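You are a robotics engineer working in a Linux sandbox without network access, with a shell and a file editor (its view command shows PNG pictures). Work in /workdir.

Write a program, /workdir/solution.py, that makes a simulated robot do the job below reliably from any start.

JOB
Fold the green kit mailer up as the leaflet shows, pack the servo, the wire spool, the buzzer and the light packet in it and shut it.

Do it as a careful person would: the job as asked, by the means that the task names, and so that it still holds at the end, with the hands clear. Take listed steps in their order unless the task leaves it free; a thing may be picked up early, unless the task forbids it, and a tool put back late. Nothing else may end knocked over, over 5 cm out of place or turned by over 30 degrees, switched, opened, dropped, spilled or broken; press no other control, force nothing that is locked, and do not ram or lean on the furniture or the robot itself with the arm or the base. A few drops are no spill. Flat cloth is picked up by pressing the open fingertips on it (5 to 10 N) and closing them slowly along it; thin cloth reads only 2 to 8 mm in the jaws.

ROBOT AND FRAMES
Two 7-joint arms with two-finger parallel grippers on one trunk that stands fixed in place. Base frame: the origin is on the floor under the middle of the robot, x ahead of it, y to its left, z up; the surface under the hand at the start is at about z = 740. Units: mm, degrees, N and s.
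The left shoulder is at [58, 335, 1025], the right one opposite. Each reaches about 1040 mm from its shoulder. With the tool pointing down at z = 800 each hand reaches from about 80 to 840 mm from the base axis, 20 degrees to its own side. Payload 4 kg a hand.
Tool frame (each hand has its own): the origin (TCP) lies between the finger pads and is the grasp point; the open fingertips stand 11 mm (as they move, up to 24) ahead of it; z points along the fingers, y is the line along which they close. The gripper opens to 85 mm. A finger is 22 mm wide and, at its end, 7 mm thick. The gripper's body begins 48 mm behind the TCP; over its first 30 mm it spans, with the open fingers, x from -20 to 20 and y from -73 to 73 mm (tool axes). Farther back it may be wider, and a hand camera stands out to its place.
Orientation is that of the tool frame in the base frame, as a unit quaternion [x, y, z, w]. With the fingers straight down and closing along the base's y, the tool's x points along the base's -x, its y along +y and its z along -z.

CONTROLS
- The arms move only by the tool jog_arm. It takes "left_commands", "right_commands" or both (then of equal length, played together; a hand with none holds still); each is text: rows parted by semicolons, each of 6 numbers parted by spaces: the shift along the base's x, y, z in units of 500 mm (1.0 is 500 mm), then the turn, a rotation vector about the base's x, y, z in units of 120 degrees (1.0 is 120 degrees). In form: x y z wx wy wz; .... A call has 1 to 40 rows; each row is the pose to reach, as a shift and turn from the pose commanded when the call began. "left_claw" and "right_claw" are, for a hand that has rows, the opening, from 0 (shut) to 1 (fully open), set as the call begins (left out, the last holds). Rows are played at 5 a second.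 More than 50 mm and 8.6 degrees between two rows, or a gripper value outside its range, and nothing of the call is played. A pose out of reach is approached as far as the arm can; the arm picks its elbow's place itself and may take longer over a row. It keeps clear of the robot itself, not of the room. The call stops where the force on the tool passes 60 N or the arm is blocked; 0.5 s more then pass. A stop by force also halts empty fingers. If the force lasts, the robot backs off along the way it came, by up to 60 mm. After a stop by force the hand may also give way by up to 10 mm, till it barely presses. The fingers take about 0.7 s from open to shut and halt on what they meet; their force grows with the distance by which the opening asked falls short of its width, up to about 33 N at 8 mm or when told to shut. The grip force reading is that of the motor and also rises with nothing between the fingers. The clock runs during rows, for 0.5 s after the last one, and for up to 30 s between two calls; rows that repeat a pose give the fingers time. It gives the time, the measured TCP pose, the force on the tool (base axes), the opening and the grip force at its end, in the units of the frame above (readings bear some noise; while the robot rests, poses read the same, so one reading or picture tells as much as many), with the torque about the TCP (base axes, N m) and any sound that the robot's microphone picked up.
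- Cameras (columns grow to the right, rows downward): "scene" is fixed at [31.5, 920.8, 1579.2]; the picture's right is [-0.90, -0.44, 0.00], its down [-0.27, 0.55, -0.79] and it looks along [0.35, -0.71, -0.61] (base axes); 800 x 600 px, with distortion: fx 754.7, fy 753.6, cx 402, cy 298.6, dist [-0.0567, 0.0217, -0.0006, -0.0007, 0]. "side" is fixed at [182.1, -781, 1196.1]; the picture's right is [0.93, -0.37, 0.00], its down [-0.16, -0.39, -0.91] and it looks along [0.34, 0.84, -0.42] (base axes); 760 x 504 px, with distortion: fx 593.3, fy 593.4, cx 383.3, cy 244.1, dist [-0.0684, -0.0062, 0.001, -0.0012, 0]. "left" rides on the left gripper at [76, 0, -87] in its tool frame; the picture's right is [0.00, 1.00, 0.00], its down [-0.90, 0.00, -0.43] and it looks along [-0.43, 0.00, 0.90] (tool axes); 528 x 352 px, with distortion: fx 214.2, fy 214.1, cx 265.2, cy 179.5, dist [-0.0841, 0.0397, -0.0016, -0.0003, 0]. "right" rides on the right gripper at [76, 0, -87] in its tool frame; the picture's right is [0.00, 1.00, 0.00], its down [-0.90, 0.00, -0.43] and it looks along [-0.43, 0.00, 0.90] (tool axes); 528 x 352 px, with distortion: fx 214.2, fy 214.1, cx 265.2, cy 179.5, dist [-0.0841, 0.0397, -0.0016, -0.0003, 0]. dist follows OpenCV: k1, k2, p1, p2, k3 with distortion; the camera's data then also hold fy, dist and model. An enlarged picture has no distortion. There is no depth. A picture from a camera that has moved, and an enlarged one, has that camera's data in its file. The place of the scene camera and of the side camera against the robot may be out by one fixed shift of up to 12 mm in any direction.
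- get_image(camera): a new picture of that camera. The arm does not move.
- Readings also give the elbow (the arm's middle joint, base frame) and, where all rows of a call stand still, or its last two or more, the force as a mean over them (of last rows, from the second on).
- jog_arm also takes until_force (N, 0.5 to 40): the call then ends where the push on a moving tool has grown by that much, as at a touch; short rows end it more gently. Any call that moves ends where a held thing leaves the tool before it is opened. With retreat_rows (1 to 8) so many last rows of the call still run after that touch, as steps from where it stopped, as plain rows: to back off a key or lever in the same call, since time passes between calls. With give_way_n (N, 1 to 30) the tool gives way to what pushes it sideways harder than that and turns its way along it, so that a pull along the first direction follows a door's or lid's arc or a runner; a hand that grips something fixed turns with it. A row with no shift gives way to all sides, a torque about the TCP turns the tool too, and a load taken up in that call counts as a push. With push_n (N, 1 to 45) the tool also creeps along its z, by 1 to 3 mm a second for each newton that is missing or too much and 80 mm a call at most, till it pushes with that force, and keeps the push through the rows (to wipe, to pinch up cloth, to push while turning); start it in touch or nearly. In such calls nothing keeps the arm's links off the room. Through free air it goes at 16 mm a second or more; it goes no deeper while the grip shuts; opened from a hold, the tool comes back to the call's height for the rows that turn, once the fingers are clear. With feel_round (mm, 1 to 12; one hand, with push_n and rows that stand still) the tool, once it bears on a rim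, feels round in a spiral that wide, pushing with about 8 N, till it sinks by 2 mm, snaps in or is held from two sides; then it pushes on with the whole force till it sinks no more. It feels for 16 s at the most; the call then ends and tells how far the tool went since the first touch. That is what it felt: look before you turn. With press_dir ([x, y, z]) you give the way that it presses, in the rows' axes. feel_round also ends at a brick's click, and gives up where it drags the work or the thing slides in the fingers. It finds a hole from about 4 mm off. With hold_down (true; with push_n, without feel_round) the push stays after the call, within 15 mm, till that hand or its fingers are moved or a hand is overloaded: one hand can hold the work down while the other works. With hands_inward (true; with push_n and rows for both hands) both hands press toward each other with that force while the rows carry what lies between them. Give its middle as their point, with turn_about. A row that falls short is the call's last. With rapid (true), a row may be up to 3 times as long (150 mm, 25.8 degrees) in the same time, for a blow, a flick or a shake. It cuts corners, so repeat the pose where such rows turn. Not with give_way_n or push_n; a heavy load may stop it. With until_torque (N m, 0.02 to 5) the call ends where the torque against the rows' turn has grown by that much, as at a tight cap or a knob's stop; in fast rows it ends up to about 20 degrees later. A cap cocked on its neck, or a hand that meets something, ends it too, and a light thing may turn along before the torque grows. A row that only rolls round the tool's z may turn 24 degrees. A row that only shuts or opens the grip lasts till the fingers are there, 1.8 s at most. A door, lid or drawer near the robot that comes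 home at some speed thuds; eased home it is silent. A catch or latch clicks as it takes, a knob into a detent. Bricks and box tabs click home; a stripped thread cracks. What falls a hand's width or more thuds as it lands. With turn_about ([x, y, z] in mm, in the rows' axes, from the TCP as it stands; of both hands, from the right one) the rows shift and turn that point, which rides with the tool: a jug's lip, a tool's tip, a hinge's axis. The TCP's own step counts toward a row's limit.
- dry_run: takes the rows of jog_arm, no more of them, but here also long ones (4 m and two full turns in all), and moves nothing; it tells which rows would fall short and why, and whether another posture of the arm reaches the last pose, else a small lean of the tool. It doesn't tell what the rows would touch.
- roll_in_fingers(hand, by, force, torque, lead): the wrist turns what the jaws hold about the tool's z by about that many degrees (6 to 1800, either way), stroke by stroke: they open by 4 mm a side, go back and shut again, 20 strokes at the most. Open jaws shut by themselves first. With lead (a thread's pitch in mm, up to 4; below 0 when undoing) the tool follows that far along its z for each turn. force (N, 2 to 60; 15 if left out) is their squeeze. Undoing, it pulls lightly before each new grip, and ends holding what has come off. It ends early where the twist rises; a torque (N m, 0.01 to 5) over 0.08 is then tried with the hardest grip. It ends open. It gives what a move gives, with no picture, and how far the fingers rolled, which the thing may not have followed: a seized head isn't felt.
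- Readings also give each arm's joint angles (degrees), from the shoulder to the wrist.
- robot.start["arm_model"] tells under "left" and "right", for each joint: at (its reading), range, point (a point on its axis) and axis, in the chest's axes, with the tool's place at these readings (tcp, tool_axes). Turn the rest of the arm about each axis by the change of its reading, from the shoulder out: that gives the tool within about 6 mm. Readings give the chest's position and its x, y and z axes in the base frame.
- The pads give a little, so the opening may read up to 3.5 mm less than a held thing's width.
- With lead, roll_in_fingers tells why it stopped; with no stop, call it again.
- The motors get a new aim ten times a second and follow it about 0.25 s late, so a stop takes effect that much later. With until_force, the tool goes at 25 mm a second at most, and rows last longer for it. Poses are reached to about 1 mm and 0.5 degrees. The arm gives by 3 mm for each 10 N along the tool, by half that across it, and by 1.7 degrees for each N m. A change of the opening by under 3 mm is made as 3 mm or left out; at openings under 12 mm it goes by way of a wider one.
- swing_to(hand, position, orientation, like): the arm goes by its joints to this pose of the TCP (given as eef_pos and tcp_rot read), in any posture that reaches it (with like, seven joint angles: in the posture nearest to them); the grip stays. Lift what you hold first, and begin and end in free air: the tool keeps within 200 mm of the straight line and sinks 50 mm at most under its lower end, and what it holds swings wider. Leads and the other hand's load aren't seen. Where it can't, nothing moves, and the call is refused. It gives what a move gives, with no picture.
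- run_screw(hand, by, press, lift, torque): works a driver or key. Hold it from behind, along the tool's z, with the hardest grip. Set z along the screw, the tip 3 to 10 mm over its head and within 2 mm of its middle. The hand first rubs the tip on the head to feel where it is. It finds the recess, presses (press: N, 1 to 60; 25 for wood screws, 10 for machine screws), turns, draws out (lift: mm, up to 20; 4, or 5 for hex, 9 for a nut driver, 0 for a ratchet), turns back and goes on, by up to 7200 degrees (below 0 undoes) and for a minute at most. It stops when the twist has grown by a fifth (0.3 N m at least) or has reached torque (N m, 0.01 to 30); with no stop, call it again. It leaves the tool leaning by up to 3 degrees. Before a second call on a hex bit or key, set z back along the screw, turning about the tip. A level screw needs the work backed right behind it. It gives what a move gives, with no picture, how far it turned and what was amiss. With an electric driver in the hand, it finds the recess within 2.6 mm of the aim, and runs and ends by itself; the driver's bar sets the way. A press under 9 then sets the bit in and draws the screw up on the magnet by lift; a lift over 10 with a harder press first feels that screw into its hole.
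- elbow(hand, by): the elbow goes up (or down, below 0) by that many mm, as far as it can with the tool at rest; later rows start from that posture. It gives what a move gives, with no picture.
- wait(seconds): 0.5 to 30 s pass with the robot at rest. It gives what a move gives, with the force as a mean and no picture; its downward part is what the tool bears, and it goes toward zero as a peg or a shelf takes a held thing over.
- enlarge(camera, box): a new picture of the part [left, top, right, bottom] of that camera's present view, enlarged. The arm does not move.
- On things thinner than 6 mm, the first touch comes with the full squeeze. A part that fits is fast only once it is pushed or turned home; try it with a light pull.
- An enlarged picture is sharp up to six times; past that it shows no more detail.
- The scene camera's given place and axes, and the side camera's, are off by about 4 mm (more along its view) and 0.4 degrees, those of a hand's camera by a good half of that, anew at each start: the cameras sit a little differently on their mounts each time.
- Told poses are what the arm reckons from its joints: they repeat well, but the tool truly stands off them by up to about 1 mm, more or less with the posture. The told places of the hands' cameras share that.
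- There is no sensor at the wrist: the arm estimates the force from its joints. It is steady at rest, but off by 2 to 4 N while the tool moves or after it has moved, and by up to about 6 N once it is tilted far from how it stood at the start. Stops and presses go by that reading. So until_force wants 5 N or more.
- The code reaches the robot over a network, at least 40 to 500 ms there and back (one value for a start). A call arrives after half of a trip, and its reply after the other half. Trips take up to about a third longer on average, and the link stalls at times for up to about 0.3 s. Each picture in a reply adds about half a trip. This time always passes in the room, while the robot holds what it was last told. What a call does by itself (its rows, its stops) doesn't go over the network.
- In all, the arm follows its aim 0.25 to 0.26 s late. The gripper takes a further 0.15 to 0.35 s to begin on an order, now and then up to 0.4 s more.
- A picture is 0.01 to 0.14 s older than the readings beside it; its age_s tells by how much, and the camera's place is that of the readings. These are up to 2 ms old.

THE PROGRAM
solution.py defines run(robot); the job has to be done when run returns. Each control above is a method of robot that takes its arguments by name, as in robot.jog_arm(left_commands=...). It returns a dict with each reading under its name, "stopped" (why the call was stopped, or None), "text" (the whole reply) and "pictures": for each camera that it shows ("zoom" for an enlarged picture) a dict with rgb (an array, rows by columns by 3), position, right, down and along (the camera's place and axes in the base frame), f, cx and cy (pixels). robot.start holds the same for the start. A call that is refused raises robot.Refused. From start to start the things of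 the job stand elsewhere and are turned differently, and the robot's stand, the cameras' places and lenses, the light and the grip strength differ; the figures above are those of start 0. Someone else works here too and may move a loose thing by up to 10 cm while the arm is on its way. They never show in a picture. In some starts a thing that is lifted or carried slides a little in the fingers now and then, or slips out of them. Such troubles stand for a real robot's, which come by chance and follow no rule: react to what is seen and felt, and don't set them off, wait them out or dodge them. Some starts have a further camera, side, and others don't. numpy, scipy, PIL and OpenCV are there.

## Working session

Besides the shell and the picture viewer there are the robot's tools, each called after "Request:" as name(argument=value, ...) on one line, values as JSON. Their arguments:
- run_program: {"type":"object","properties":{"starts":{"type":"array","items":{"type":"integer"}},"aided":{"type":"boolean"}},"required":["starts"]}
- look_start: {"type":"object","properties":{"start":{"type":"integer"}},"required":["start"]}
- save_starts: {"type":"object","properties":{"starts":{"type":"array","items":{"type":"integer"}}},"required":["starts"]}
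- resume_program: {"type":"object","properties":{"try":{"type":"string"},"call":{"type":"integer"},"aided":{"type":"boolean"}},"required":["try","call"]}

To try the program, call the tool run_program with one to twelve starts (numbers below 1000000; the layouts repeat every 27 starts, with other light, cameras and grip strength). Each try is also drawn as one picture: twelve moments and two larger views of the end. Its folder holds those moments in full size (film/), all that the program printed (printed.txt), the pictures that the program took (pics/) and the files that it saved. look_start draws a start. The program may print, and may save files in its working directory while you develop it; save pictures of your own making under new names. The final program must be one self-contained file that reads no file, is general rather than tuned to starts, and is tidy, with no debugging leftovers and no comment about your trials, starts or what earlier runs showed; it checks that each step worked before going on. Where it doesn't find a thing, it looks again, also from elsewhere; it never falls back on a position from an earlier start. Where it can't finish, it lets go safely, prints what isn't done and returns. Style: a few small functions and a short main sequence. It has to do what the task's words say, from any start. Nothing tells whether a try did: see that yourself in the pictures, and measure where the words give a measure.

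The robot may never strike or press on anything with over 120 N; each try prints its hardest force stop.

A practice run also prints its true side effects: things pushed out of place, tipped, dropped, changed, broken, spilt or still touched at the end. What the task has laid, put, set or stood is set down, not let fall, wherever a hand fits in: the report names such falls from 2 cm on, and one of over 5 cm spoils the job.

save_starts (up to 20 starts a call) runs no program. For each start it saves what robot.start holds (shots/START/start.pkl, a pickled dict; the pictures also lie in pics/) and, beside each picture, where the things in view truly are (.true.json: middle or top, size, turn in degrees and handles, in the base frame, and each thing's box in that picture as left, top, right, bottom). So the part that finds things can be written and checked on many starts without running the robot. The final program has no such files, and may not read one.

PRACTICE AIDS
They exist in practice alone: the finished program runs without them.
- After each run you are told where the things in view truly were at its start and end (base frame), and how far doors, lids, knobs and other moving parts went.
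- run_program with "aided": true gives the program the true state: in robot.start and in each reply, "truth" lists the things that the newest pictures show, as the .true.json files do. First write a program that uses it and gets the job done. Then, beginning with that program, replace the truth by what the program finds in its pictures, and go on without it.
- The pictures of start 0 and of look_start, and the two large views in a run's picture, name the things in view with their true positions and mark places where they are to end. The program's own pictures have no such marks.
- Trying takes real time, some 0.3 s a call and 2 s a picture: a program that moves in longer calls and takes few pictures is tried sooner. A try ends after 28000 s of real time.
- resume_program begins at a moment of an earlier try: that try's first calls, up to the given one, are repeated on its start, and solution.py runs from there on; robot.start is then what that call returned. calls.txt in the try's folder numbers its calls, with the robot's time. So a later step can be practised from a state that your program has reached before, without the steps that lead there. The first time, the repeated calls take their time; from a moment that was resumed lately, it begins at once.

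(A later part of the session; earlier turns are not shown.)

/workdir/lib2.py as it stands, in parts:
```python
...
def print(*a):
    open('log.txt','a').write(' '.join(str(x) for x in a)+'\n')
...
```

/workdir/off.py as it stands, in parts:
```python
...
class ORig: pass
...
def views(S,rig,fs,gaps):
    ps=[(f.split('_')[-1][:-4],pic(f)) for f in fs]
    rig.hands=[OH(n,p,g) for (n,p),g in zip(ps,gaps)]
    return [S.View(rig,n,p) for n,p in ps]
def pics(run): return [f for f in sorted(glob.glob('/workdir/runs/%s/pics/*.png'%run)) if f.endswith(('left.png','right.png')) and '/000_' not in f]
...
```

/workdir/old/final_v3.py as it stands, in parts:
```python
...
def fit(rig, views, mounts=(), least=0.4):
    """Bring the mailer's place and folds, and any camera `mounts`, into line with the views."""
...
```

```bash
cd /workdir && cat src/a_motion.py
```

```text
"""Fold the green kit mailer, pack the four parts and shut it.

Lengths are mm, angles degrees. The box frame has its origin on the table under the middle of the
mailer's floor, u towards the lid, v to the left and z up. Each hand works in its own mirror image
of that frame (w points to the hand's own side), so one routine serves both sides of the box.
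"""
import re
from contextlib import suppress

import cv2
import numpy as np
from scipy.spatial.transform import Rotation

TABLE = 740.0
TIP = 24.0          # shut fingertips, ahead of the TCP
WRIST = 333.0       # middle of the wrist, behind them
SHOULDER = np.array([58.0, 335.0, 1025.0])
CARD = 2.7          # thickness of the card
HINGE = 56.5        # front and back creases, from the middle of the floor
WALL = 63.5         # height of a wall
LID = 109.0         # depth of the lid
DOWN = Rotation.from_quat([0, 1, 0, 0])
ELBOW_OUT = [-20, 30, -50, 85, 24, 75, 146]     # posture that leaves the wrist room to turn inwards


class Failed(Exception):
    """A step could not be completed."""


def vec(*values):
    return np.array(values, float)


def sin(degrees):
    return np.sin(np.radians(degrees))


def cos(degrees):
    return np.cos(np.radians(degrees))


def about(axis, degrees):
    return Rotation.from_euler(axis, degrees, degrees=True)


AHEAD, OUT, UP = np.eye(3)
BENCH = vec(450, 0, 0)      # where both hands reach all round the box


# ---------------------------------------------------------------- moving the hands

def tool_axes(angles):
    """Tool x, y and z in a hand's frame for (yaw, lean to its own side, tilt away from the robot)."""
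    yaw, lean, tilt = angles
    return (about('zyx', [yaw, tilt, -lean]) * DOWN).as_matrix().T


def shortening(gap):
    """How far the fingertips draw back as the jaws open."""
    return 13 * (gap / 85) ** 2.3


def pad_at(point, angles, gap, side):
    """Hand pose that puts the inner tip edge of the finger on `side` at `point`."""
    _, y, z = tool_axes(angles)
    return np.r_[point - np.sign(y @ side) * y * gap / 2 + z * shortening(gap), angles]


def finger_balls(gap):
    """Balls that cover the fingers, each as (x, y, distance behind the shut tips, radius)."""
    def blend(back, near, far):
        return np.interp(back, (20, 86), (near, far))

    return [(0, side * blend(back, gap / 2 + 3, gap / 6 + 42), back + blend(back, shortening(gap), 0),
             blend(back, 15, 26)) for side in (-1, 1) for back in range(12, 90, 8)]


WRIST_BALLS = [(80, 0, 111, 30), *[(0, 0, back, 50) for back in range(140, 380, 25)]]


class Hand:
    """One arm. Its pose is (u, w, z, yaw, lean, tilt) of the shut fingertips."""

    def __init__(self, rig, name):
        self.rig, self.name = rig, name
        self.side = 1 if name == 'left' else -1
        self.yaw, self.clicks = 0.0, 0
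        self.aim = self.measured()

    def reading(self, key):
        return self.rig.reply[self.name + '_' + key]

    def measured(self):
        return vec(*self.reading('eef_pos')), Rotation.from_quat(self.reading('tcp_rot'))

    def to_base(self, pose):
        turn = about('zyx', [self.side * pose[3], pose[5], -self.side * pose[4]])
        turn = self.rig.turn * turn * DOWN
        return self.rig.to_base(pose[:3] * [1, self.side, 1]) - turn.apply([0, 0, TIP]), turn

    def pose(self, actual=False):
        place, turn = self.measured() if actual else self.aim
        tip = self.rig.to_box(place + turn.apply([0, 0, TIP])) * [1, self.side, 1]
        yaw, tilt, lean = (self.rig.turn.inv() * turn * DOWN.inv()).as_euler('zyx', degrees=True)
        yaw = self.yaw + (self.side * yaw - self.yaw + 180) % 360 - 180
        return np.r_[tip, yaw, -self.side * lean, tilt]

    def give(self):
        """How far the arm is pushed off its aim."""
        return (self.pose(actual=True) - self.pose())[:3]

    def force(self):
        return np.linalg.norm(self.reading('force'))

    def gap(self):
        return self.reading('finger_gap')

    def reaches(self, pose):
        """Whether the wrist is at a comfortable distance from the shoulder in this pose."""
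        wrist = self.rig.to_base((pose[:3] - tool_axes(pose[3:])[2] * WRIST) * [1, self.side, 1])
        return 285 < np.linalg.norm(wrist - SHOULDER * [1, self.side, 1]) < 705

    def rows(self, way, step):
        """Cut waypoints into rows; a short waypoint keeps the angles that it leaves out."""
        rows, last = [], self.pose()
        for point in way:
            point = np.r_[point, last[len(point):]]
            change = point - last
            count = max(np.linalg.norm(change[:3]) / step, np.abs(change[3:]).sum() / 8.3, 1)
            count = int(np.ceil(count - 1e-6))
            rows += [last + change * k / count for k in range(1, count + 1)]
            last = point
        return rows

    def text(self, rows):
        place, turn = self.aim
        steps = [np.r_[(p - place) / 500, (t * turn.inv()).as_rotvec(degrees=True) / 120]
                 for p, t in map(self.to_base, rows)]
        return ';'.join(' '.join('%.5f' % x for x in row) for row in steps)

    def swing(self, like, to=None):
        """Take the posture nearest to these joint angles, with the tool where it is or at `to`."""
        place, turn = to or self.aim
        try:
            self.rig.reply = self.rig.robot.swing_to(
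                hand=self.name, position=list(place), orientation=list(turn.as_quat()), like=like)
        except self.rig.robot.Refused:
            return
        self.aim = self.measured()
        trace(self.rig, [self], None)  #dev

    def go(self, *way, gap=None, **options):
        return self.rig.go({self: way}, gap, **options)

    def angle(self, panel):
        """The fold of a panel on this hand's side of the mailer."""
        return self.rig.state[self.name + '_' + panel]

    def expect(self, loose=True, **angles):
        self.rig.expect(loose, **{self.name + '_' + panel: angle for panel, angle in angles.items()})


class Rig:
    """The robot, and what is known of the mailer."""

    def __init__(self, robot):
        self.robot, self.reply = robot, robot.start
        self.place = BENCH                  # x, y and yaw of the frame that the hands work in
        self.state = {**dict.fromkeys([*PANELS, *MOUNTS], 0.0), **dict(zip(PLACE, BENCH))}
        self.loose = set()                  # creases whose angle has to be read from the pictures
        self.parts, self.overview = kit(), []
        self.holder = None                  # the hand that is pinning the mailer down
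        self.hands = self.left, self.right = Hand(self, 'left'), Hand(self, 'right')

    @property
    def turn(self):
        return about('z', self.place[2])

    def to_base(self, point):
        return self.turn.apply(point) + [*self.place[:2], TABLE]

    def to_box(self, point):
        return self.turn.inv().apply(np.subtract(point, [*self.place[:2], TABLE]))

    def other(self, hand):
        return self.right if hand is self.left else self.left

    def expect(self, loose=True, **angles):
        """Note the angles at which creases should now rest."""
        self.state.update(angles)
        self.loose = self.loose | set(angles) if loose else self.loose - set(angles)

    def wait(self, seconds):
        self.reply = self.robot.wait(seconds=seconds)

    def go(self, ways, gap=None, step=35, fast=False, carrying=-np.inf):
        """Play each hand's waypoints together. Returns False once the jaws read less than `carrying`."""
        rows = {hand: hand.rows(way, 65 if fast else step) for hand, way in ways.items()}
        count = max(map(len, rows.values()))
        rows = {hand: r + r[-1:] * (count - len(r)) for hand, r in rows.items()}
        call = {hand.name + '_commands': hand.text(r[:40]) for hand, r in rows.items()}
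        if gap is not None:
            call.update({hand.name + '_claw': min(gap, 85) / 85 for hand in rows})
        self.reply = self.robot.jog_arm(**call, **({'rapid': True} if fast else {}))
        stopped, done = self.reply['stopped'], min(count, 40)
        if stopped:
            found = re.search(r'stopped in row (\d+)', self.reply['text'])
            done = int(found[1]) if found else done
        rest = {hand: r[min(done, count - 1):] for hand, r in rows.items()}
        for hand in self.hands:
            if hand in rows:
                hand.aim, hand.yaw = hand.to_base(rows[hand][done - 1]), rows[hand][done - 1][3]
                hand.clicks += self.reply['text'].count('click')
            elif stopped:       # a stop slackens the hand that holds the box, too
                rest[hand] = [hand.pose()]
            short = hand.name + ' hand out of reach' in self.reply['text']
            astray = fast and hand in rows and hand.force() < 6 and np.linalg.norm(hand.give()) > 4
            if stopped or short or astray:
                hand.aim = hand.measured()
        trace(self, rows, stopped)  #dev
        if stopped and 'left the tool' not in self.reply['text']:
            raise Failed('the hand was stopped: %s' % stopped)
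        if min(hand.gap() for hand in rows) < carrying:
            return False
        if stopped or done < count:
            return self.go(rest, None, step, fast, carrying)
        return True
```

```bash
cd /workdir && sed -n 100,290p runs/065_start20016/calls.txt | awk '{printf "%s:%s:%s ", $1,$2,substr($4,1,3)}'; echo; cd runs/065_start20016/pics; python3 ../../../m2.py 3 440 133_right.png 167_right.png 202_right.png 235_right.png 268_right.png 284_right.png; cat ../../../m2.py
```

```text
100:179.4:jog 101:181.8:jog 102:184.4:jog 103:186.6:swi 104:188.2:jog 105:188.3:get 106:196.5:jog 107:198.3:jog 108:198.5:get 109:203.2:jog 110:206.5:jog 111:207.9:jog 112:210.0:jog 113:212.4:jog 114:213.4:jog 115:215.2:jog 116:216.7:jog 117:218.7:jog 118:221.1:jog 119:222.1:jog 120:224.1:jog 121:225.6:jog 122:227.6:jog 123:230.0:jog 124:231.0:jog 125:232.8:jog 126:234.3:jog 127:236.5:jog 128:239.0:jog 129:239.9:jog 130:241.2:jog 131:242.8:jog 132:248.2:jog 133:249.4:jog 134:251.0:jog 135:254.5:jog 136:257.9:jog 137:259.8:jog 138:259.9:get 139:264.9:jog 140:267.9:jog 141:269.3:jog 142:271.3:jog 143:273.8:jog 144:274.6:jog 145:276.6:jog 146:278.0:jog 147:280.1:jog 148:282.5:jog 149:284.1:jog 150:286.0:jog 151:287.4:jog 152:289.4:jog 153:291.1:jog 154:292.9:jog 155:293.8:jog 156:295.6:jog 157:297.0:jog 158:299.3:jog 159:301.7:jog 160:302.6:jog 161:303.8:jog 162:305.2:jog 163:310.7:jog 164:311.9:jog 165:314.1:jog 166:317.5:jog 167:320.9:jog 168:322.8:jog 169:322.9:get 170:327.9:jog 171:330.3:jog 172:331.8:jog 173:333.8:jog 174:336.2:jog 175:337.1:jog 176:338.9:jog 177:340.4:jog 178:342.5:jog 179:344.9:jog 180:345.7:jog 181:347.6:jog 182:349.0:jog 183:351.1:jog 184:353.5:jog 185:354.3:jog 186:356.3:jog 187:357.8:jog 188:360.0:jog 189:362.5:jog 190:363.3:jog 191:364.5:jog 192:366.0:jog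 193:371.4:jog 194:372.6:jog 195:374.1:jog 196:377.6:jog 197:381.0:jog 198:382.8:jog 199:382.9:get 200:387.9:jog 201:390.1:jog 202:391.5:jog 203:393.6:jog 204:396.0:jog 205:396.8:jog 206:398.7:jog 207:400.1:jog 208:402.1:jog 209:404.6:jog 210:405.4:jog 211:407.3:jog 212:408.7:jog 213:410.8:jog 214:413.2:jog 215:414.0:jog 216:415.9:jog 217:417.3:jog 218:419.6:jog 219:422.0:jog 220:423.9:jog 221:428.1:jog 222:429.9:jog 223:432.8:jog 224:441.6:jog 225:444.0:jog 226:447.5:jog 227:450.9:jog 228:455.6:jog 229:455.7:get 230:463.1:jog 231:466.7:jog 232:469.3:jog 233:470.8:jog 234:472.0:jog 235:473.0:jog 236:478.7:wai 237:480.5:jog 238:482.8:jog 239:483.9:jog 240:485.7:jog 241:494.2:jog 242:494.4:get 243:494.6:get 244:498.8:jog 245:500.3:jog 246:503.3:jog 247:504.6:jog 248:507.0:jog 249:507.1:get 250:507.4:get 251:509.2:get 252:509.4:get 253:519.4:jog 254:521.6:jog 255:523.5:jog 256:523.6:get 257:526.3:jog 258:531.4:jog 259:535.0:wai 260:538.2:jog 261:540.6:jog 262:546.4:jog 263:550.0:wai 264:552.6:jog 265:554.4:jog 266:554.6:get 267:557.3:jog 268:566.0:jog 269:566.8:jog 270:566.9:get 271:567.2:get 272:577.2:jog 273:579.6:jog 274:581.4:jog 275:581.6:get 276:584.9:jog 277:590.7:jog 278:594.3:wai 279:596.7:jog 280:598.3:jog 281:603.4:jog 282:607.0:wai 283:609.6:jog 284:611.4:jog 285:611.6:get 286:615.8:jog 287:617.2:jog 288:619.2:jog 289:621.7:jog 290:623.5:jog 
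6
import sys,cv2,numpy as np,glob
cols=int(sys.argv[1]); w=int(sys.argv[2]); fs=[f for p in sys.argv[3:] for f in sorted(glob.glob(p))]
ims=[]
for f in fs:
    im=cv2.imread(f); im=cv2.resize(im,(w,int(w*im.shape[0]/im.shape[1])),interpolation=cv2.INTER_AREA if im.shape[1]>w else cv2.INTER_CUBIC)
    cv2.putText(im,f.replace('runs/','')[-40:],(3,12),0,0.4,(0,0,255),1); ims.append(im)
h=max(i.shape[0] for i in ims); ims=[np.pad(i,((0,h-i.shape[0]),(0,0),(0,0))) for i in ims]
while len(ims)%cols: ims.append(np.zeros_like(ims[0]))
cv2.imwrite('pics/m.png',np.vstack([np.hstack(ims[i:i+cols]) for i in range(0,len(ims),cols)])); print(len(fs))
```

```bash
cd /workdir && cat > pries.py <<'P'
import sys,glob
for run in sys.argv[1:]:
  for d in sorted(glob.glob('runs/%s_*'%run)):
    c=[l.split() for l in open(d+'/calls.txt')]
    names=[x[3] for x in c]
    seg=[];n=0
    for x in names:
        if x=='get_image':
            if n: seg.append(n)
            n=0
        else: n+=1
    w=[i for i,x in enumerate(names) if x=='wait']
    # segments from the first wait on
    k=0;out=[];n=0;started=False
    segs=[];cur=[]
    for x in names:
        if x=='get_image':
            if cur: segs.append(cur)
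            cur=[]
        else: cur.append(x)
    i0=[i for i,s in enumerate(segs) if 'wait' in s][0]
    print(d[5:], [len(s) for s in segs[i0:i0+26]])
P
python3 pries.py 051 052 061 065; cd runs/065_start20016/pics; python3 ../../../m2.py 2 660 133_right.png 167_right.png 235_right.png 268_right.png 2>/dev/null; ls pics 2>/dev/null; cd /workdir;  python3 m2.py 2 660 runs/065_start20016/pics/{133,167,235,268}_right.png
```

```text
051_start108 [23, 2, 20, 12, 5, 3, 9, 3, 3, 9, 10, 3, 3, 10, 18, 4, 3, 19, 3, 1, 1, 7, 1, 1, 1, 7]
051_start109 [18, 2, 20, 12, 5, 3, 9, 3, 3, 9, 10, 3, 3, 11, 20, 3, 3, 21, 3, 1, 1, 7, 2, 1, 1, 7]
051_start112 [17, 2, 20, 12, 5, 3, 9, 3, 3, 9, 10, 3, 3, 11, 18, 3, 3, 22, 3, 1, 1, 7, 2, 1, 1, 4]
051_start115 [18, 2, 30, 12, 5, 3, 9, 3, 3, 9, 10, 3, 3, 11, 19, 4, 3, 23, 3, 1, 1, 7, 1, 1, 1, 7]
051_start120 [17, 2, 29, 12, 5, 3, 9, 3, 3, 9, 10, 3, 3, 10, 19, 4, 3, 18, 2, 1, 1, 7, 1, 1, 1, 7]
051_start127 [17, 2, 15, 11, 5, 3, 9, 3, 3, 9, 10, 3, 3, 11, 19, 3, 3, 19, 3, 1, 1, 7, 1, 1, 1, 7]
051_start128 [18, 2, 14, 12, 5, 3, 9, 3, 3, 9, 10, 3, 3, 10, 20, 4, 3, 18, 3, 1, 1, 7, 1, 1, 1, 7]
051_start129 [18, 2, 19, 12, 5, 3, 9, 3, 3, 9, 10, 3, 3, 10, 22, 4, 3, 20, 3, 1, 1, 7, 1, 1, 1, 7]
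051_start130 [16, 2, 19, 12, 5, 3, 9, 3, 3, 9, 10, 3, 3, 10, 19, 3, 3, 19, 3, 1, 1, 7, 1, 1, 1, 7]
051_start131 [18, 2, 14, 12, 5, 3, 9, 3, 3, 9, 10, 3, 3, 11, 23, 3, 3, 22, 3, 1, 1, 7, 1, 1, 1, 7]
051_start132 [17, 2, 29, 12, 5, 3, 9, 3, 3, 9, 10, 3, 3, 10, 20, 3, 3, 20, 3, 1, 1, 7, 2, 1, 1, 7]
051_start134 [17, 2, 14, 12, 5, 3, 9, 3, 3, 9, 10, 3, 3, 10, 19, 3, 3, 18, 3, 1, 1, 10, 1, 1, 7, 1]
052_start10004 [17, 2, 19, 12, 5, 3, 9, 3, 3, 9, 10, 3, 3, 10, 18, 4, 3, 20, 3, 1, 1, 7, 1, 1, 1, 7]
052_start1001 [17, 2, 19, 11, 5, 3, 9, 3, 3, 9, 10, 3, 3, 10, 22, 3, 3, 20, 3, 1, 1, 7, 2, 1, 1, 7]
052_start11004 [18, 2, 14, 12, 5, 3, 9, 3, 3, 9, 10, 3, 3, 10, 18, 4, 3, 20, 3, 1, 1, 7, 1, 1, 1, 6]
052_start12004 [16, 2, 19, 12, 5, 3, 9, 3, 3, 9, 10, 3, 3, 11, 18, 4, 3, 18, 3, 1, 1, 7, 1, 1, 1, 7]
052_start2028 [18, 2, 24, 12, 5, 3, 9, 3, 3, 9, 10, 3, 3, 10, 20, 3, 3, 18, 3, 1, 1, 7, 2, 1, 1, 7]
052_start3029 [16, 2, 24, 12, 5, 3, 9, 3, 3, 9, 10, 4, 3, 10, 18, 3, 3, 18, 3, 1, 1, 7, 2, 1, 1, 7]
052_start4056 [17, 2, 24, 12, 5, 3, 9, 3, 3, 9, 10, 3, 3, 10, 19, 4, 3, 18, 3, 1, 1, 7, 1, 1, 1, 7]
052_start5003 [17, 2, 14, 12, 5, 3, 9, 3, 3, 9, 10, 3, 3, 11, 21, 3, 3, 21, 3, 1, 1, 7, 2, 1, 1, 7]
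052_start6030 [32, 2, 10, 2, 29, 12, 5, 3, 9, 3, 3, 9, 10, 3, 3, 10, 22, 4, 3, 18, 3, 1, 1, 7, 1, 1]
052_start7030 [17, 2, 29, 12, 5, 3, 9, 3, 3, 9, 10, 3, 3, 10, 18, 3, 3, 20, 3, 1, 1, 7, 2, 1, 1, 7]
052_start8003 [17, 2, 24, 12, 5, 3, 9, 3, 3, 9, 10, 3, 3, 10, 22, 3, 3, 22, 3, 1, 1, 7, 2, 1, 1, 7]
052_start9004 [16, 2, 14, 12, 5, 3, 9, 3, 3, 9, 10, 3, 3, 10, 19, 3, 3, 20, 3, 1, 1, 7, 2, 1, 1, 7]
061_start20001 [18, 2, 19, 12, 5, 3, 9, 3, 3, 9, 10, 3, 3, 10, 18, 3, 3, 19, 3, 1, 1, 10, 2, 1, 1, 10]
061_start20002 [16, 2, 19, 11, 5, 3, 9, 3, 3, 9, 10, 3, 3, 10, 18, 3, 3, 22, 3, 1, 1, 10, 1, 1, 1, 10]
061_start20003 [17, 2, 24, 12, 5, 3, 9, 3, 3, 9, 10, 3, 3, 11, 19, 4, 3, 18, 2, 1, 1, 10, 1, 1, 1, 10]
061_start20004 [18, 2, 24, 12, 5, 3, 9, 3, 3, 9, 10, 4, 3, 10, 18, 4, 3, 19, 3, 1, 1, 10, 1, 1, 1, 10]
061_start20005 [16, 2, 24, 12, 5, 3, 9, 3, 3, 9, 10, 3, 3, 10, 20, 3, 3, 20, 3, 1, 1, 10, 2, 1, 1, 10]
061_start20006 [17, 2, 24, 12, 5, 3, 9, 3, 3, 9, 10, 3, 3, 10, 18, 3, 3, 23, 3, 1, 1, 10, 2, 1, 1, 10]
061_start20007 [18, 2, 19, 12, 5, 3, 9, 3, 3, 9, 10, 3, 3, 10, 19, 4, 3, 19, 3, 1, 1, 10, 1, 1, 1, 6]
061_start20008 [18, 2, 15, 12, 5, 3, 9, 3, 3, 9, 10, 3, 3, 10, 18, 3, 3, 18, 3, 1, 1, 10, 2, 1, 1, 10]
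061_start20009 [17, 2, 24, 12, 5, 3, 9, 3, 3, 9, 10, 4, 3, 10, 18, 3, 3, 19, 3, 4, 3, 1, 1, 11, 2, 1]
061_start20010 [18, 2, 19, 12, 5, 3, 9, 3, 3, 9, 10, 3, 3, 10, 19, 3, 3, 18, 4, 1, 1, 10, 2, 1, 1, 10]
061_start20011 [18, 2, 15, 12, 5, 3, 9, 3, 3, 9, 10, 3, 3, 10, 18, 3, 3, 22, 3, 1, 1, 9, 1, 1, 10, 2]
061_start20012 [17, 2, 14, 12, 5, 3, 9, 3, 3, 9, 10, 3, 3, 10, 19, 3, 3, 20, 3, 1, 1, 7, 1, 1, 10, 1]
065_start20013 [16, 2, 14, 12, 5, 3, 9, 3, 3, 9, 10, 3, 3, 10, 18, 3, 3, 22, 3, 1, 1, 4, 1, 1, 10, 2]
065_start20014 [18, 2, 25, 12, 5, 3, 9, 3, 3, 9, 10, 3, 3, 11, 19, 4, 3, 18, 3, 1, 1, 10, 1, 1, 1, 10]
065_start20015 [17, 2, 14, 12, 5, 3, 9, 3, 3, 9, 10, 4, 3, 10, 18, 3, 3, 20, 3, 1, 1, 10, 2, 1, 1, 10]
065_start20016 [18, 2, 29, 30, 29, 29, 12, 5, 3, 9, 3, 3, 9, 10, 3, 3, 10, 22, 3, 3, 19, 3, 1, 1, 10, 2]
065_start20017 [16, 2, 24, 12, 5, 3, 9, 3, 3, 9, 10, 3, 3, 11, 18, 4, 3, 21, 3, 1, 1, 10, 1, 1, 1, 10]
065_start20018 [17, 2, 19, 12, 5, 3, 9, 3, 3, 9, 10, 3, 3, 11, 18, 3, 3, 20, 3, 1, 1, 10, 2, 1, 1, 4]
065_start20019 [17, 2, 14, 12, 5, 3, 9, 3, 3, 9, 10, 3, 3, 10, 20, 3, 3, 20, 3, 1, 1, 10, 2, 1, 1, 10]
065_start20020 [18, 2, 25, 11, 5, 3, 9, 3, 3, 9, 10, 4, 3, 10, 23, 3, 3, 19, 3, 1, 1, 10, 2, 1, 1, 6]
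065_start20021 [18, 2, 25, 11, 5, 3, 9, 3, 3, 9, 10, 3, 3, 11, 19, 4, 3, 18, 3, 1, 1, 10, 1, 1, 1, 10]
065_start20022 [19, 2, 24, 12, 5, 3, 9, 3, 3, 9, 10, 3, 3, 11, 21, 4, 3, 20, 3, 1, 1, 10, 1, 1, 1, 10]
065_start20023 [17, 2, 24, 11, 5, 3, 9, 3, 3, 9, 10, 3, 3, 10, 22, 3, 3, 19, 3, 1, 1, 10, 2, 1, 1, 6]
065_start20024 [16, 2, 19, 12, 5, 3, 9, 3, 3, 9, 10, 3, 3, 10, 18, 3, 3, 19, 3, 1, 1, 6, 1, 1, 10, 2]
4
4
```

View /workdir/pics/m.png

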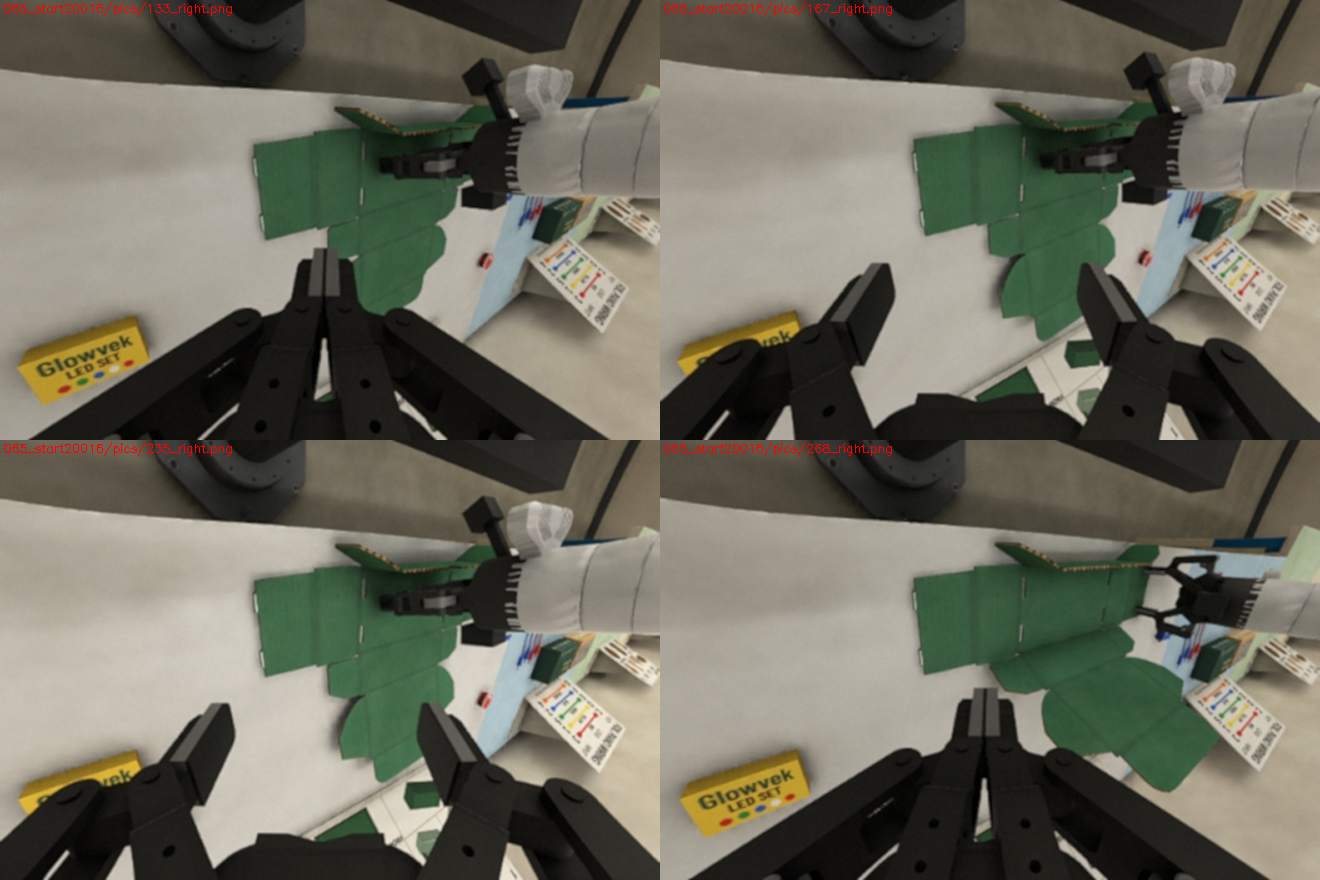

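```bash
cd /workdir && cat off.py; sed -n 1,400p src/b_vision.py
```

```text
"""Offline views from a final-build try."""
import glob,json,cv2,numpy as np
from scipy.spatial.transform import Rotation as R
class OH:
    def __init__(s,n,p,gap): 
        s.name=n; s.g=gap
        ax=np.array([p['right'],p['down'],p['along']]); T=np.array([[0,1,0],[-.9027,0,-.4303],[-.4303,0,.9027]])
        s.R=R.from_matrix(ax.T@T); s.p=np.array(p['position'])-s.R.apply([76,0,-87])
    def measured(s): return s.p,s.R
    def gap(s): return s.g
class ORig: pass
def pic(f):
    p=json.load(open(f[:-3]+'json')); p['rgb']=cv2.imread(f)[:,:,::-1].copy(); return p
def views(S,rig,fs,gaps):
    ps=[(f.split('_')[-1][:-4],pic(f)) for f in fs]
    rig.hands=[OH(n,p,g) for (n,p),g in zip(ps,gaps)]
    return [S.View(rig,n,p) for n,p in ps]
def pics(run): return [f for f in sorted(glob.glob('/workdir/runs/%s/pics/*.png'%run)) if f.endswith(('left.png','right.png')) and '/000_' not in f]
def calibrated(S,run):
    rig=ORig(); rig.state={**dict.fromkeys([*S.PANELS,*S.MOUNTS],0.0),**dict(zip(S.PLACE,S.BENCH))}; rig.loose=set(); fs=pics(run); V=[]
    for k in range(0,10,2):
        V+=views(S,rig,fs[k:k+2],(0,0))
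        if k==2: S.fit(rig,V,S.MOUNTS)
    S.fit(rig,V,S.MOUNTS,least=0.6)
    return rig
def erect(S,rig,lid=90,flap=88):
    rig.state.update({k:90 for k in S.PANELS if k!='floor'}); rig.state.update(lid=lid,flap=flap,x=452,y=-5,yaw=0)
    rig.loose={'lid','flap','left_wing','right_wing'}
# ---------------------------------------------------------------- the mailer's shape

def cut_panels():
    """Each panel's parent, the middle of its crease, and its outline (u, v) in the flat blank."""
    def mirrored(*half):
        return [*half, *[(u, -v) for u, v in half[::-1]]]

    def across(*half):
        return [(u, v) for v, u in mirrored(*half)]

    ear = [(60, 95), (60, 143.5), (64, 147), (101.5, 147), (115.5, 122), (118, 95)]
    wing = [(123, 87), (124, 97), (135.5, 115.5), (154, 131), (168.5, 140), (204, 140), (222.5, 87)]
    panels = {
        'floor': (None, (1, 0), mirrored((-HINGE, 98.3), (HINGE, 98.3))),
        'front': ('floor', (-HINGE, 0), mirrored((-HINGE, 95), (-120, 95), (-120, 11), (-114, 9), (-109.5, 3))),
        'back': ('floor', (HINGE, 0), mirrored((HINGE, 95), (119.5, 95))),
        'lid': ('back', (119.5, 0), mirrored((119.5, 87), (229.2, 87))),
        'flap': ('lid', (229.2, 0), mirrored((229.2, 82), (263, 82), (274.5, 79), (282.5, 71), (285.3, 59.5))),
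    }
    for name, side in ('left_', 1), ('right_', -1):
        for part, parent, crease, outline in (
                ('front_ear', 'front', 95, [(-u, v) for u, v in ear]),
                ('back_ear', 'back', 95, ear),
                ('wing', 'lid', 87, wing),
                ('outer_wall', 'floor', 98.3, across((98.3, 58), (161.3, 58))),
                ('wall_top', name + 'outer_wall', 161.3, across((161.3, 54), (168.2, 54))),
                ('inner_wall', name + 'wall_top', 168.2, across((168.2, 54), (228.5, 50.5)))):
            panels[name + part] = parent, (0, side * crease), [(u, side * v) for u, v in outline]
    return panels


PANELS = cut_panels()
PLACE = 'x', 'y', 'yaw'
MOUNTS = [(name, k) for name in ('left', 'right') for k in range(6)]     # shift and turn of each hand's camera


def folded(state):
    """The turn and shift that take each panel from the flat blank to its place in the base frame."""
    def rotation(axis, degrees):
        return cv2.Rodrigues(axis * np.radians(degrees))[0]

    frames = {'floor': (rotation(UP, state['yaw']), vec(state['x'], state['y'], TABLE))}
    for name, (parent, (u, v), _) in PANELS.items():
        if parent:
            crease, bend = vec(u, v, CARD / 2), rotation(np.sign(vec(v, -u, 0)), state[name])
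            turn, shift = frames[parent]
            frames[name] = turn @ bend, shift + turn @ (crease - bend @ crease)
    return frames


def corners(state):
    """Each panel's outline in the base frame, on its outer and on its inner face."""
    return {name: np.array([[(u, v, z) for u, v in PANELS[name][2]] for z in (0, CARD)]) @ turn.T + shift
            for name, (turn, shift) in folded(state).items()}


# ---------------------------------------------------------------- pictures

class View:
    """An undistorted picture from a hand's camera, sorted into card, background and robot."""

    def __init__(self, rig, name, picture):
        self.name, self.origin = name, vec(*picture['position'])
        self.axes = np.array([picture['right'], picture['down'], picture['along']])
        self.lens = np.array([[picture['f'], 0, picture['cx']], [0, picture['fy'], picture['cy']], [0, 0, 1]])
        self.rgb = cv2.undistort(picture['rgb'], self.lens, vec(*picture['dist'])).astype(np.float32)
        red, green, blue = self.channels = cv2.GaussianBlur(self.rgb, (0, 0), 0.7).transpose(2, 0, 1)
        self.white = np.percentile(green, 90)
        self.robot = self.covered(rig) & (np.ptp(self.channels, axis=0) < 0.15 * self.white)
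        self.robot |= cv2.dilate(np.pad(self.rgb[1:-1, 1:-1].max(2) == 0, 1, constant_values=1) * 1.0, None) > 0
        self.card = (green > 1.2 * np.maximum(red, blue) + 3) & ~self.robot
        self.ground = ~self.card & ~self.robot & (blue > 0.3 * self.white) & (blue > 0.55 * red)

    def project(self, points, state):
        """Pixels of points in the base frame, with the camera's mounting error taken from `state`."""
        error = vec(*[state[self.name, k] for k in range(6)])
        axes = cv2.Rodrigues(np.radians(error[3:]))[0] @ self.axes
        seen = ((points - self.origin) @ axes.T + error[:3]) @ self.lens.T
        return seen[..., :2] / np.maximum(seen[..., 2:], 20)

    def covered(self, rig):
        """Where the fingers and the other arm may show."""
        mask = np.zeros(self.rgb.shape[:2], np.uint8)
        for hand in rig.hands:
            place, turn = hand.measured()
            for x, y, back, radius in finger_balls(hand.gap()) + WRIST_BALLS * (hand.name != self.name):
                centre = place + turn.apply([x, y, TIP - back])
                depth = (centre - self.origin) @ self.axes[2]
                if depth > radius * 1.5:
                    pixel = self.project(centre, rig.state).astype(int)
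                    cv2.circle(mask, pixel.tolist(), int(self.lens[0, 0] * radius / depth) + 3, 1, -1)
        return mask > 0

    def draw(self, state, scale=1):
        """The mailer's silhouette as this camera would see it."""
        mask = np.zeros([int(size * scale) for size in self.card.shape], np.uint8)
        for faces in corners(state).values():
            faces = ((self.project(faces, state) + 0.5) * scale - 0.5) * 16
            rims = np.stack([*faces, *np.roll(faces[::-1], 1, 1)], 1) if scale > 1 else []
            for polygon in (*faces, *rims):
                cv2.fillPoly(mask, [polygon.round().astype(np.int32)], 1, shift=4)
        return mask > 0

    def agreement(self, state):
        """Pixels of the silhouette that show card, less those that show background."""
        mask = self.draw(state)
        return np.count_nonzero(mask & self.card) - np.count_nonzero(mask & self.ground)

    def edges(self, state, reach):
        """Match the silhouette's edge to the picture's, within `reach` pixels.

        Returns which of the `edge_points` were matched, their outward normals, the pixels found, and how many
        points were in sight.
        """
        ends = self.project(edge_points(state), state)
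        pixels, normals = ends[:, 0], (ends[:, 1] - ends[:, 0]) @ [[0, 1], [-1, 0]]
        normals /= np.linalg.norm(normals, axis=1, keepdims=True) + 1e-9
        mask = self.draw(state, 4)
        normals[sample(mask, (pixels + normals + 0.5) * 4 - 0.5) > 0.5] *= -1
        beyond = sample(mask, (pixels[:, None] + normals[:, None] * vec(0.4, 1.5, 3, -1)[:, None] + 0.5) * 4 - 0.5)
        which = np.flatnonzero((beyond[:, :3].max(1) < 0.5) & (beyond[:, 3] > 0.5)
                               & (sample(self.robot, pixels + normals * 2) < 0.5))
        if not len(which):
            return which, normals[which], pixels[which], 0
        pixels, normals, steps = pixels[which], normals[which], np.arange(-reach, reach + 0.1, 0.25)

        def profile(image, shift):
            return sample(image, pixels[:, None] + normals[:, None] * (steps + shift)[:, None])

        blue = self.rgb[..., 2]
        rise = (profile(blue, 1) + profile(blue, 0.5) - profile(blue, -0.5) - profile(blue, -1)) / self.white
        rise *= (np.maximum(profile(self.card, -2), profile(self.card, -4)) > 0.5) & (profile(self.ground, 2) > 0.5)
        best = np.argmax(rise * (1 - 0.3 * abs(steps) / reach * (reach > 3)), 1)
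        good = (rise[np.arange(len(best)), best] > 0.12) & (abs(steps[best]) < reach)
        return which[good], normals[good], (pixels + normals * steps[best, None])[good], len(which)

    def plan(self, image, state, centre, radius, z):
        """`image` as seen from above on the level z, one pixel a millimetre; x grows with the column."""
        grid = np.dstack(np.meshgrid(*[np.arange(-half, half + 1) for half in np.broadcast_to(radius, 2)])) + centre[:2]
        return sample(image, self.project(np.dstack([grid, np.full(grid.shape[:2], TABLE + z)]), state))


def sample(image, pixels):
    grid = pixels.astype(np.float32).reshape(len(pixels), -1, 2)
    values = cv2.remap(image.astype(np.float32), grid, None, cv2.INTER_LINEAR, borderMode=cv2.BORDER_REPLICATE)
    return values.reshape(pixels.shape[:-1] + image.shape[2:])


def flat_edge_points():
    points = {}
    for name, (_, _, outline) in PANELS.items():
        points[name] = np.array([
            [np.r_[a + (b - a) * part, z] for part in (middle, middle + 0.01)]
            for a, b in zip(np.array(outline), np.roll(outline, 1, 0)) for z in (0, CARD)
            for count in [np.ceil(np.linalg.norm(b - a) / 6)] for middle in (np.arange(count) + 0.5) / count])
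    return points


EDGES = flat_edge_points()


def edge_points(state):
    """Points all along the panels' edges in the base frame, each with a neighbour that gives the edge's way."""
    return np.concatenate([EDGES[name] @ turn.T + shift for name, (turn, shift) in folded(state).items()])


# ---------------------------------------------------------------- fitting the mailer to pictures

def search(views, state, keys, steps):
    """Coarse fit: vary one number at a time for the best cover of the green in the views."""
    start = state
    for step in steps:
        for key in keys:
            def merit(trial):
                return sum(view.agreement(trial) for view in views) - 1.5 * abs(trial[key] - start[key])

            state = max(({**state, key: state[key] + k * step} for k in range(-4, 5)), key=merit)
    return state


def refine(views, state, spread):
    """Fine fit of the numbers named in `spread`, each expected within that much of its present value.

    Returns the new state, and the share of its outline that the views bear out.
    """
    keys, prior = list(spread), 1 / vec(*spread.values()) ** 2
    start = vec(*[state[key] for key in keys])
    values = start.copy()
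    for reach in 12, 8, 6, 4, 3, 2, 2:
        state = {**state, **dict(zip(keys, values))}
        matches = [view.edges(state, reach) for view in views]

        def misses(trial):
            points = edge_points(trial)[:, 0]
            return np.concatenate([((view.project(points[which], trial) - found) * normals).sum(1)
                                   for view, (which, normals, found, _) in zip(views, matches)])

        miss = misses(state)
        slopes = np.array([(misses({**state, key: state[key] + 0.05}) - miss) / 0.05 for key in keys])
        change = np.zeros(len(keys))
        for _ in range(5):
            weighted = slopes / (1 + ((miss + change @ slopes) / (reach / 4)) ** 2)
            change = np.linalg.solve(weighted @ slopes.T + np.diag(prior), prior * (start - values) - weighted @ miss)
        values += change
    return {**state, **dict(zip(keys, values))}, np.sum(abs(miss) < 1.2) / max(60, sum(m[3] for m in matches))


# ---------------------------------------------------------------- finding the parts

class Part:
    """A thing to pack. It is gripped across its length and ends at `target` (u, v) with that length along v.

    colour(r, g, b) is high on it; pattern(x, y) tells where its top has that colour, `sides` how much its sides have.
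    """

    def __init__(self, name, size, target, tilt, colour, pattern, sides):
        self.name, self.target, self.tilt = name, vec(*target), tilt
        self.colour, self.pattern, self.sides = colour, pattern, sides
        self.length, self.width, self.height = size
        self.round = self.length == self.width
        self.place, self.yaw = None, 0


def servo_pattern(x, y):
    body, ears = (abs(x) < 20) & (abs(y + 3.5) < 18), (abs(x) < 27) & (abs(y - 5.5) < 1.5)
    return (body | ears) & ~((abs(x) < 15) & (abs(y + 10.5) < 8))


def blackness(r, g, b):
    """High where it is dark, unless that is a colour or the green card in shadow."""
    _, middle, strongest = np.sort([r, g, b], 0)
    coloured, green = strongest / (middle + 0.01) - 1.1, g / (np.sqrt(r * b) + 0.01) - 1.05
    return -np.minimum(0.8, np.max([strongest, 4 * coloured, 3 * green], 0))


def kit():
    """The parts, in the order of packing; the tilt keeps the hand clear of the raised lid."""
    return [
        Part('servo', (54, 43, 19), (27, -31), -17, lambda r, g, b: b - np.maximum(r, g), servo_pattern, 0.8),
        Part('wire spool', (48, 48, 20), (26, 29), -17, lambda r, g, b: np.maximum(0, r - g - abs(g - b)),
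             lambda x, y: np.hypot(x, y) < 22.5, 0.1),
        Part('buzzer', (42, 42, 17), (-25, 37), -4, blackness, lambda x, y: np.hypot(x, y) < 21, 1),
        Part('light packet', (70, 45, 18), (-25, -27), -4, lambda r, g, b: np.minimum(r, g) - b,
             lambda x, y: (abs(x) < 35) & (abs(y) < 22.5), 0.7),
    ]


def hull(points, size):
    return cv2.fillPoly(np.zeros(size, np.float32), [cv2.convexHull(points.round().astype(np.int32))], 1)


def match(part, patch, slant):
    """Best likeness (0 to 1) of the part to a patch in which its foot shows shifted by `slant`, with offset and yaw."""
    y, x = np.mgrid[-48:49, -48:49]
    best = 0, vec(0, 0), 0
    for yaw in range(0, 1 if part.round else 360, 3):
        top = part.pattern(x * cos(yaw) + y * sin(yaw), y * cos(yaw) - x * sin(yaw))
        points = np.argwhere(top)[:, ::-1]
        whole = hull(np.r_[points, points + slant], top.shape)
        model = cv2.GaussianBlur(top + part.sides * (whole - hull(points, top.shape)), (0, 0), 1.5)
        window = cv2.dilate(whole, np.ones((13, 13)))
        likeness = 2 * cv2.matchTemplate(patch, model, cv2.TM_CCORR)
        likeness /= (model ** 2).sum() + cv2.matchTemplate(patch ** 2, window, cv2.TM_CCORR)
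        _, peak, _, at = cv2.minMaxLoc(likeness)
        if peak > best[0]:
            best = peak, vec(*at) - len(likeness) // 2, yaw
    return best


def sightings(view, state, part, centre, radius):
    """Patches of the part's colour and shape round `centre`, each as (likeness, place, yaw of its length)."""
    colour, z = part.colour(*view.channels / view.white), part.height
    colour[view.robot] = np.median(colour)
    above = view.plan(colour, state, centre, radius, z)
    disc = cv2.getStructuringElement(cv2.MORPH_ELLIPSE, (11, 11))      # closes the lettering
    blobs = cv2.GaussianBlur(above, (0, 0), 10) - cv2.GaussianBlur(above, (0, 0), 30)
    for spot in np.argwhere((blobs > 0.06) & (blobs == cv2.dilate(blobs, np.ones((41, 41)))))[:, ::-1]:
        middle = spot + centre[:2] - radius
        patch = cv2.morphologyEx(view.plan(colour, state, middle, 66, z), cv2.MORPH_CLOSE, disc)
        low, high = np.median(patch), np.percentile(patch[46:-46, 46:-46], 75)
        if high - low > 0.15:
            slant = (view.origin[:2] - middle) * part.height / (view.origin[2] - TABLE)
            likeness, offset, yaw = match(part, np.clip((patch - low) / (high - low), 0, 1).astype(np.float32), slant)
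            yield likeness, vec(*(middle + offset), TABLE), yaw


# ---------------------------------------------------------------- looking

def look(hand):
    rig = hand.rig
    reply = rig.robot.get_image(camera=hand.name)
    keep(rig, hand.name, reply)  #dev
    return View(rig, hand.name, reply['pictures'][hand.name])


def fit(rig, views, mounts=(), least=0.4):
    """Bring the mailer's place and folds, and any camera `mounts`, into line with the views."""
    loose = [panel for panel in PANELS if panel in rig.loose]
    spread = {'x': 8, 'y': 8, 'yaw': 3, **dict.fromkeys(loose, 4), **{key: 3 if key[1] < 3 else 0.4 for key in mounts}}

    def searched(state, keys, steps):
        return refine(views, search(views, state, keys, steps), spread)

    best = refine(views, rig.state, spread)
    best = max(best, searched(best[0], loose, (20, 8, 4)), key=lambda found: found[1])
    for turn in 0, -30, 30:
        if best[1] < 0.6:
            moved, _ = searched({**rig.state, 'yaw': rig.state['yaw'] + turn}, PLACE, (24, 12, 6, 3))
            best = max(best, searched(moved, loose, (20, 8, 4)), key=lambda found: found[1])
    compare(rig, *best)  #dev
    if best[1] < least:
        raise Failed('the mailer is not seen')
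    rig.state = best[0]


def see(*hands):
    """Look at the mailer, and work in its frame as it now lies."""
    rig = hands[0].rig
    fit(rig, [look(hand) for hand in hands])
    rig.place = vec(*[rig.state[key] for key in PLACE])


def spot(rig, views, part, centre, radius, least=0.9, trust=0.06):
    """Look for a part within `radius` of `centre`; where it was expected, its likeness may fall short by `trust`."""
    def merit(seen):
        return seen[0] + trust * (part.place is not None and np.linalg.norm(seen[1] - part.place) < 15)

    found = [seen for view in views for seen in sightings(view, rig.state, part, centre, radius)]
    compare_part(part, *max(found, key=merit, default=(0, None, None)))  #dev
    found = [seen for seen in found if merit(seen) > least]
    if found:
        _, part.place, part.yaw = max(found, key=merit)
    return bool(found)


def table_edge(rig, views):
    """How far out the table begins: at the last step in brightness that runs right across the views."""
    strips = [view.plan(view.channels[2] / view.white, rig.state, vec(250, view.origin[1]), (130, 220), 0)
              for view in views]
    steps = abs(np.diff(cv2.GaussianBlur(np.percentile(np.vstack(strips), 85, 0), (0, 0), 2).ravel()))
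    return 118 + max(np.flatnonzero(steps > 0.4 * steps.max() + 0.005), default=0)
```

```bash
cd /workdir && cat > t18.py <<'P'
import importlib.util,sys,numpy as np
sp=importlib.util.spec_from_file_location('S','old/final_v3.py'); S=importlib.util.module_from_spec(sp); sp.loader.exec_module(S)
import off
run='065_start20016'
rig=off.ORig(); rig.state={**dict.fromkeys([*S.PANELS,*S.MOUNTS],0.0),**dict(zip(S.PLACE,S.BENCH))}; rig.loose=set()
fs=off.pics(run); V=[]
rig.state.update(x=456,y=-44,yaw=25)
for k in range(0,10,2):
    V+=off.views(S,rig,fs[k:k+2],(0,0))
    if k==2: S.fit(rig,V,S.MOUNTS)
S.fit(rig,V,S.MOUNTS,least=0.6)
print({k:round(rig.state[k],1) for k in S.PLACE})
rig.state.update(x=340,y=0,yaw=0)
for n,g in ((101,0),(105,0),(129,0),(133,0),(167,85),(202,85),(235,85)):
    if n==129: rig.state.update(front=90,left_front_ear=-27,right_front_ear=-27); rig.loose={'front','left_front_ear','right_front_ear'}
    if n==133: rig.loose|={'back','lid','right_wing'}
    v=off.views(S,rig,['runs/%s/pics/%d_right.png'%(run,n)],(g,))
    S.fit(rig,v,least=0.1)
    print(n,{k:round(float(rig.state[k]),1) for k in (*S.PLACE,'back','lid','right_wing')})
P
python3 t18.py
```

```text
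{'x': np.float64(451.7), 'y': np.float64(-45.3), 'yaw': np.float64(24.9)}
101 {'x': 371.0, 'y': -2.9, 'yaw': 2.3, 'back': 0.0, 'lid': 0.0, 'right_wing': 0.0}
105 {'x': 371.2, 'y': -2.8, 'yaw': 2.2, 'back': 0.0, 'lid': 0.0, 'right_wing': 0.0}
129 {'x': 372.1, 'y': -3.5, 'yaw': 2.7, 'back': 0.0, 'lid': 0.0, 'right_wing': 0.0}
133 {'x': 372.0, 'y': -3.4, 'yaw': 2.8, 'back': -0.4, 'lid': 0.3, 'right_wing': 0.0}
167 {'x': 372.7, 'y': -4.1, 'yaw': 2.6, 'back': 6.4, 'lid': 7.4, 'right_wing': -0.8}
202 {'x': 373.0, 'y': -4.8, 'yaw': 2.6, 'back': 6.5, 'lid': 7.4, 'right_wing': -0.7}
235 {'x': 373.6, 'y': -5.1, 'yaw': 2.6, 'back': 6.1, 'lid': 7.7, 'right_wing': -1.0}
```

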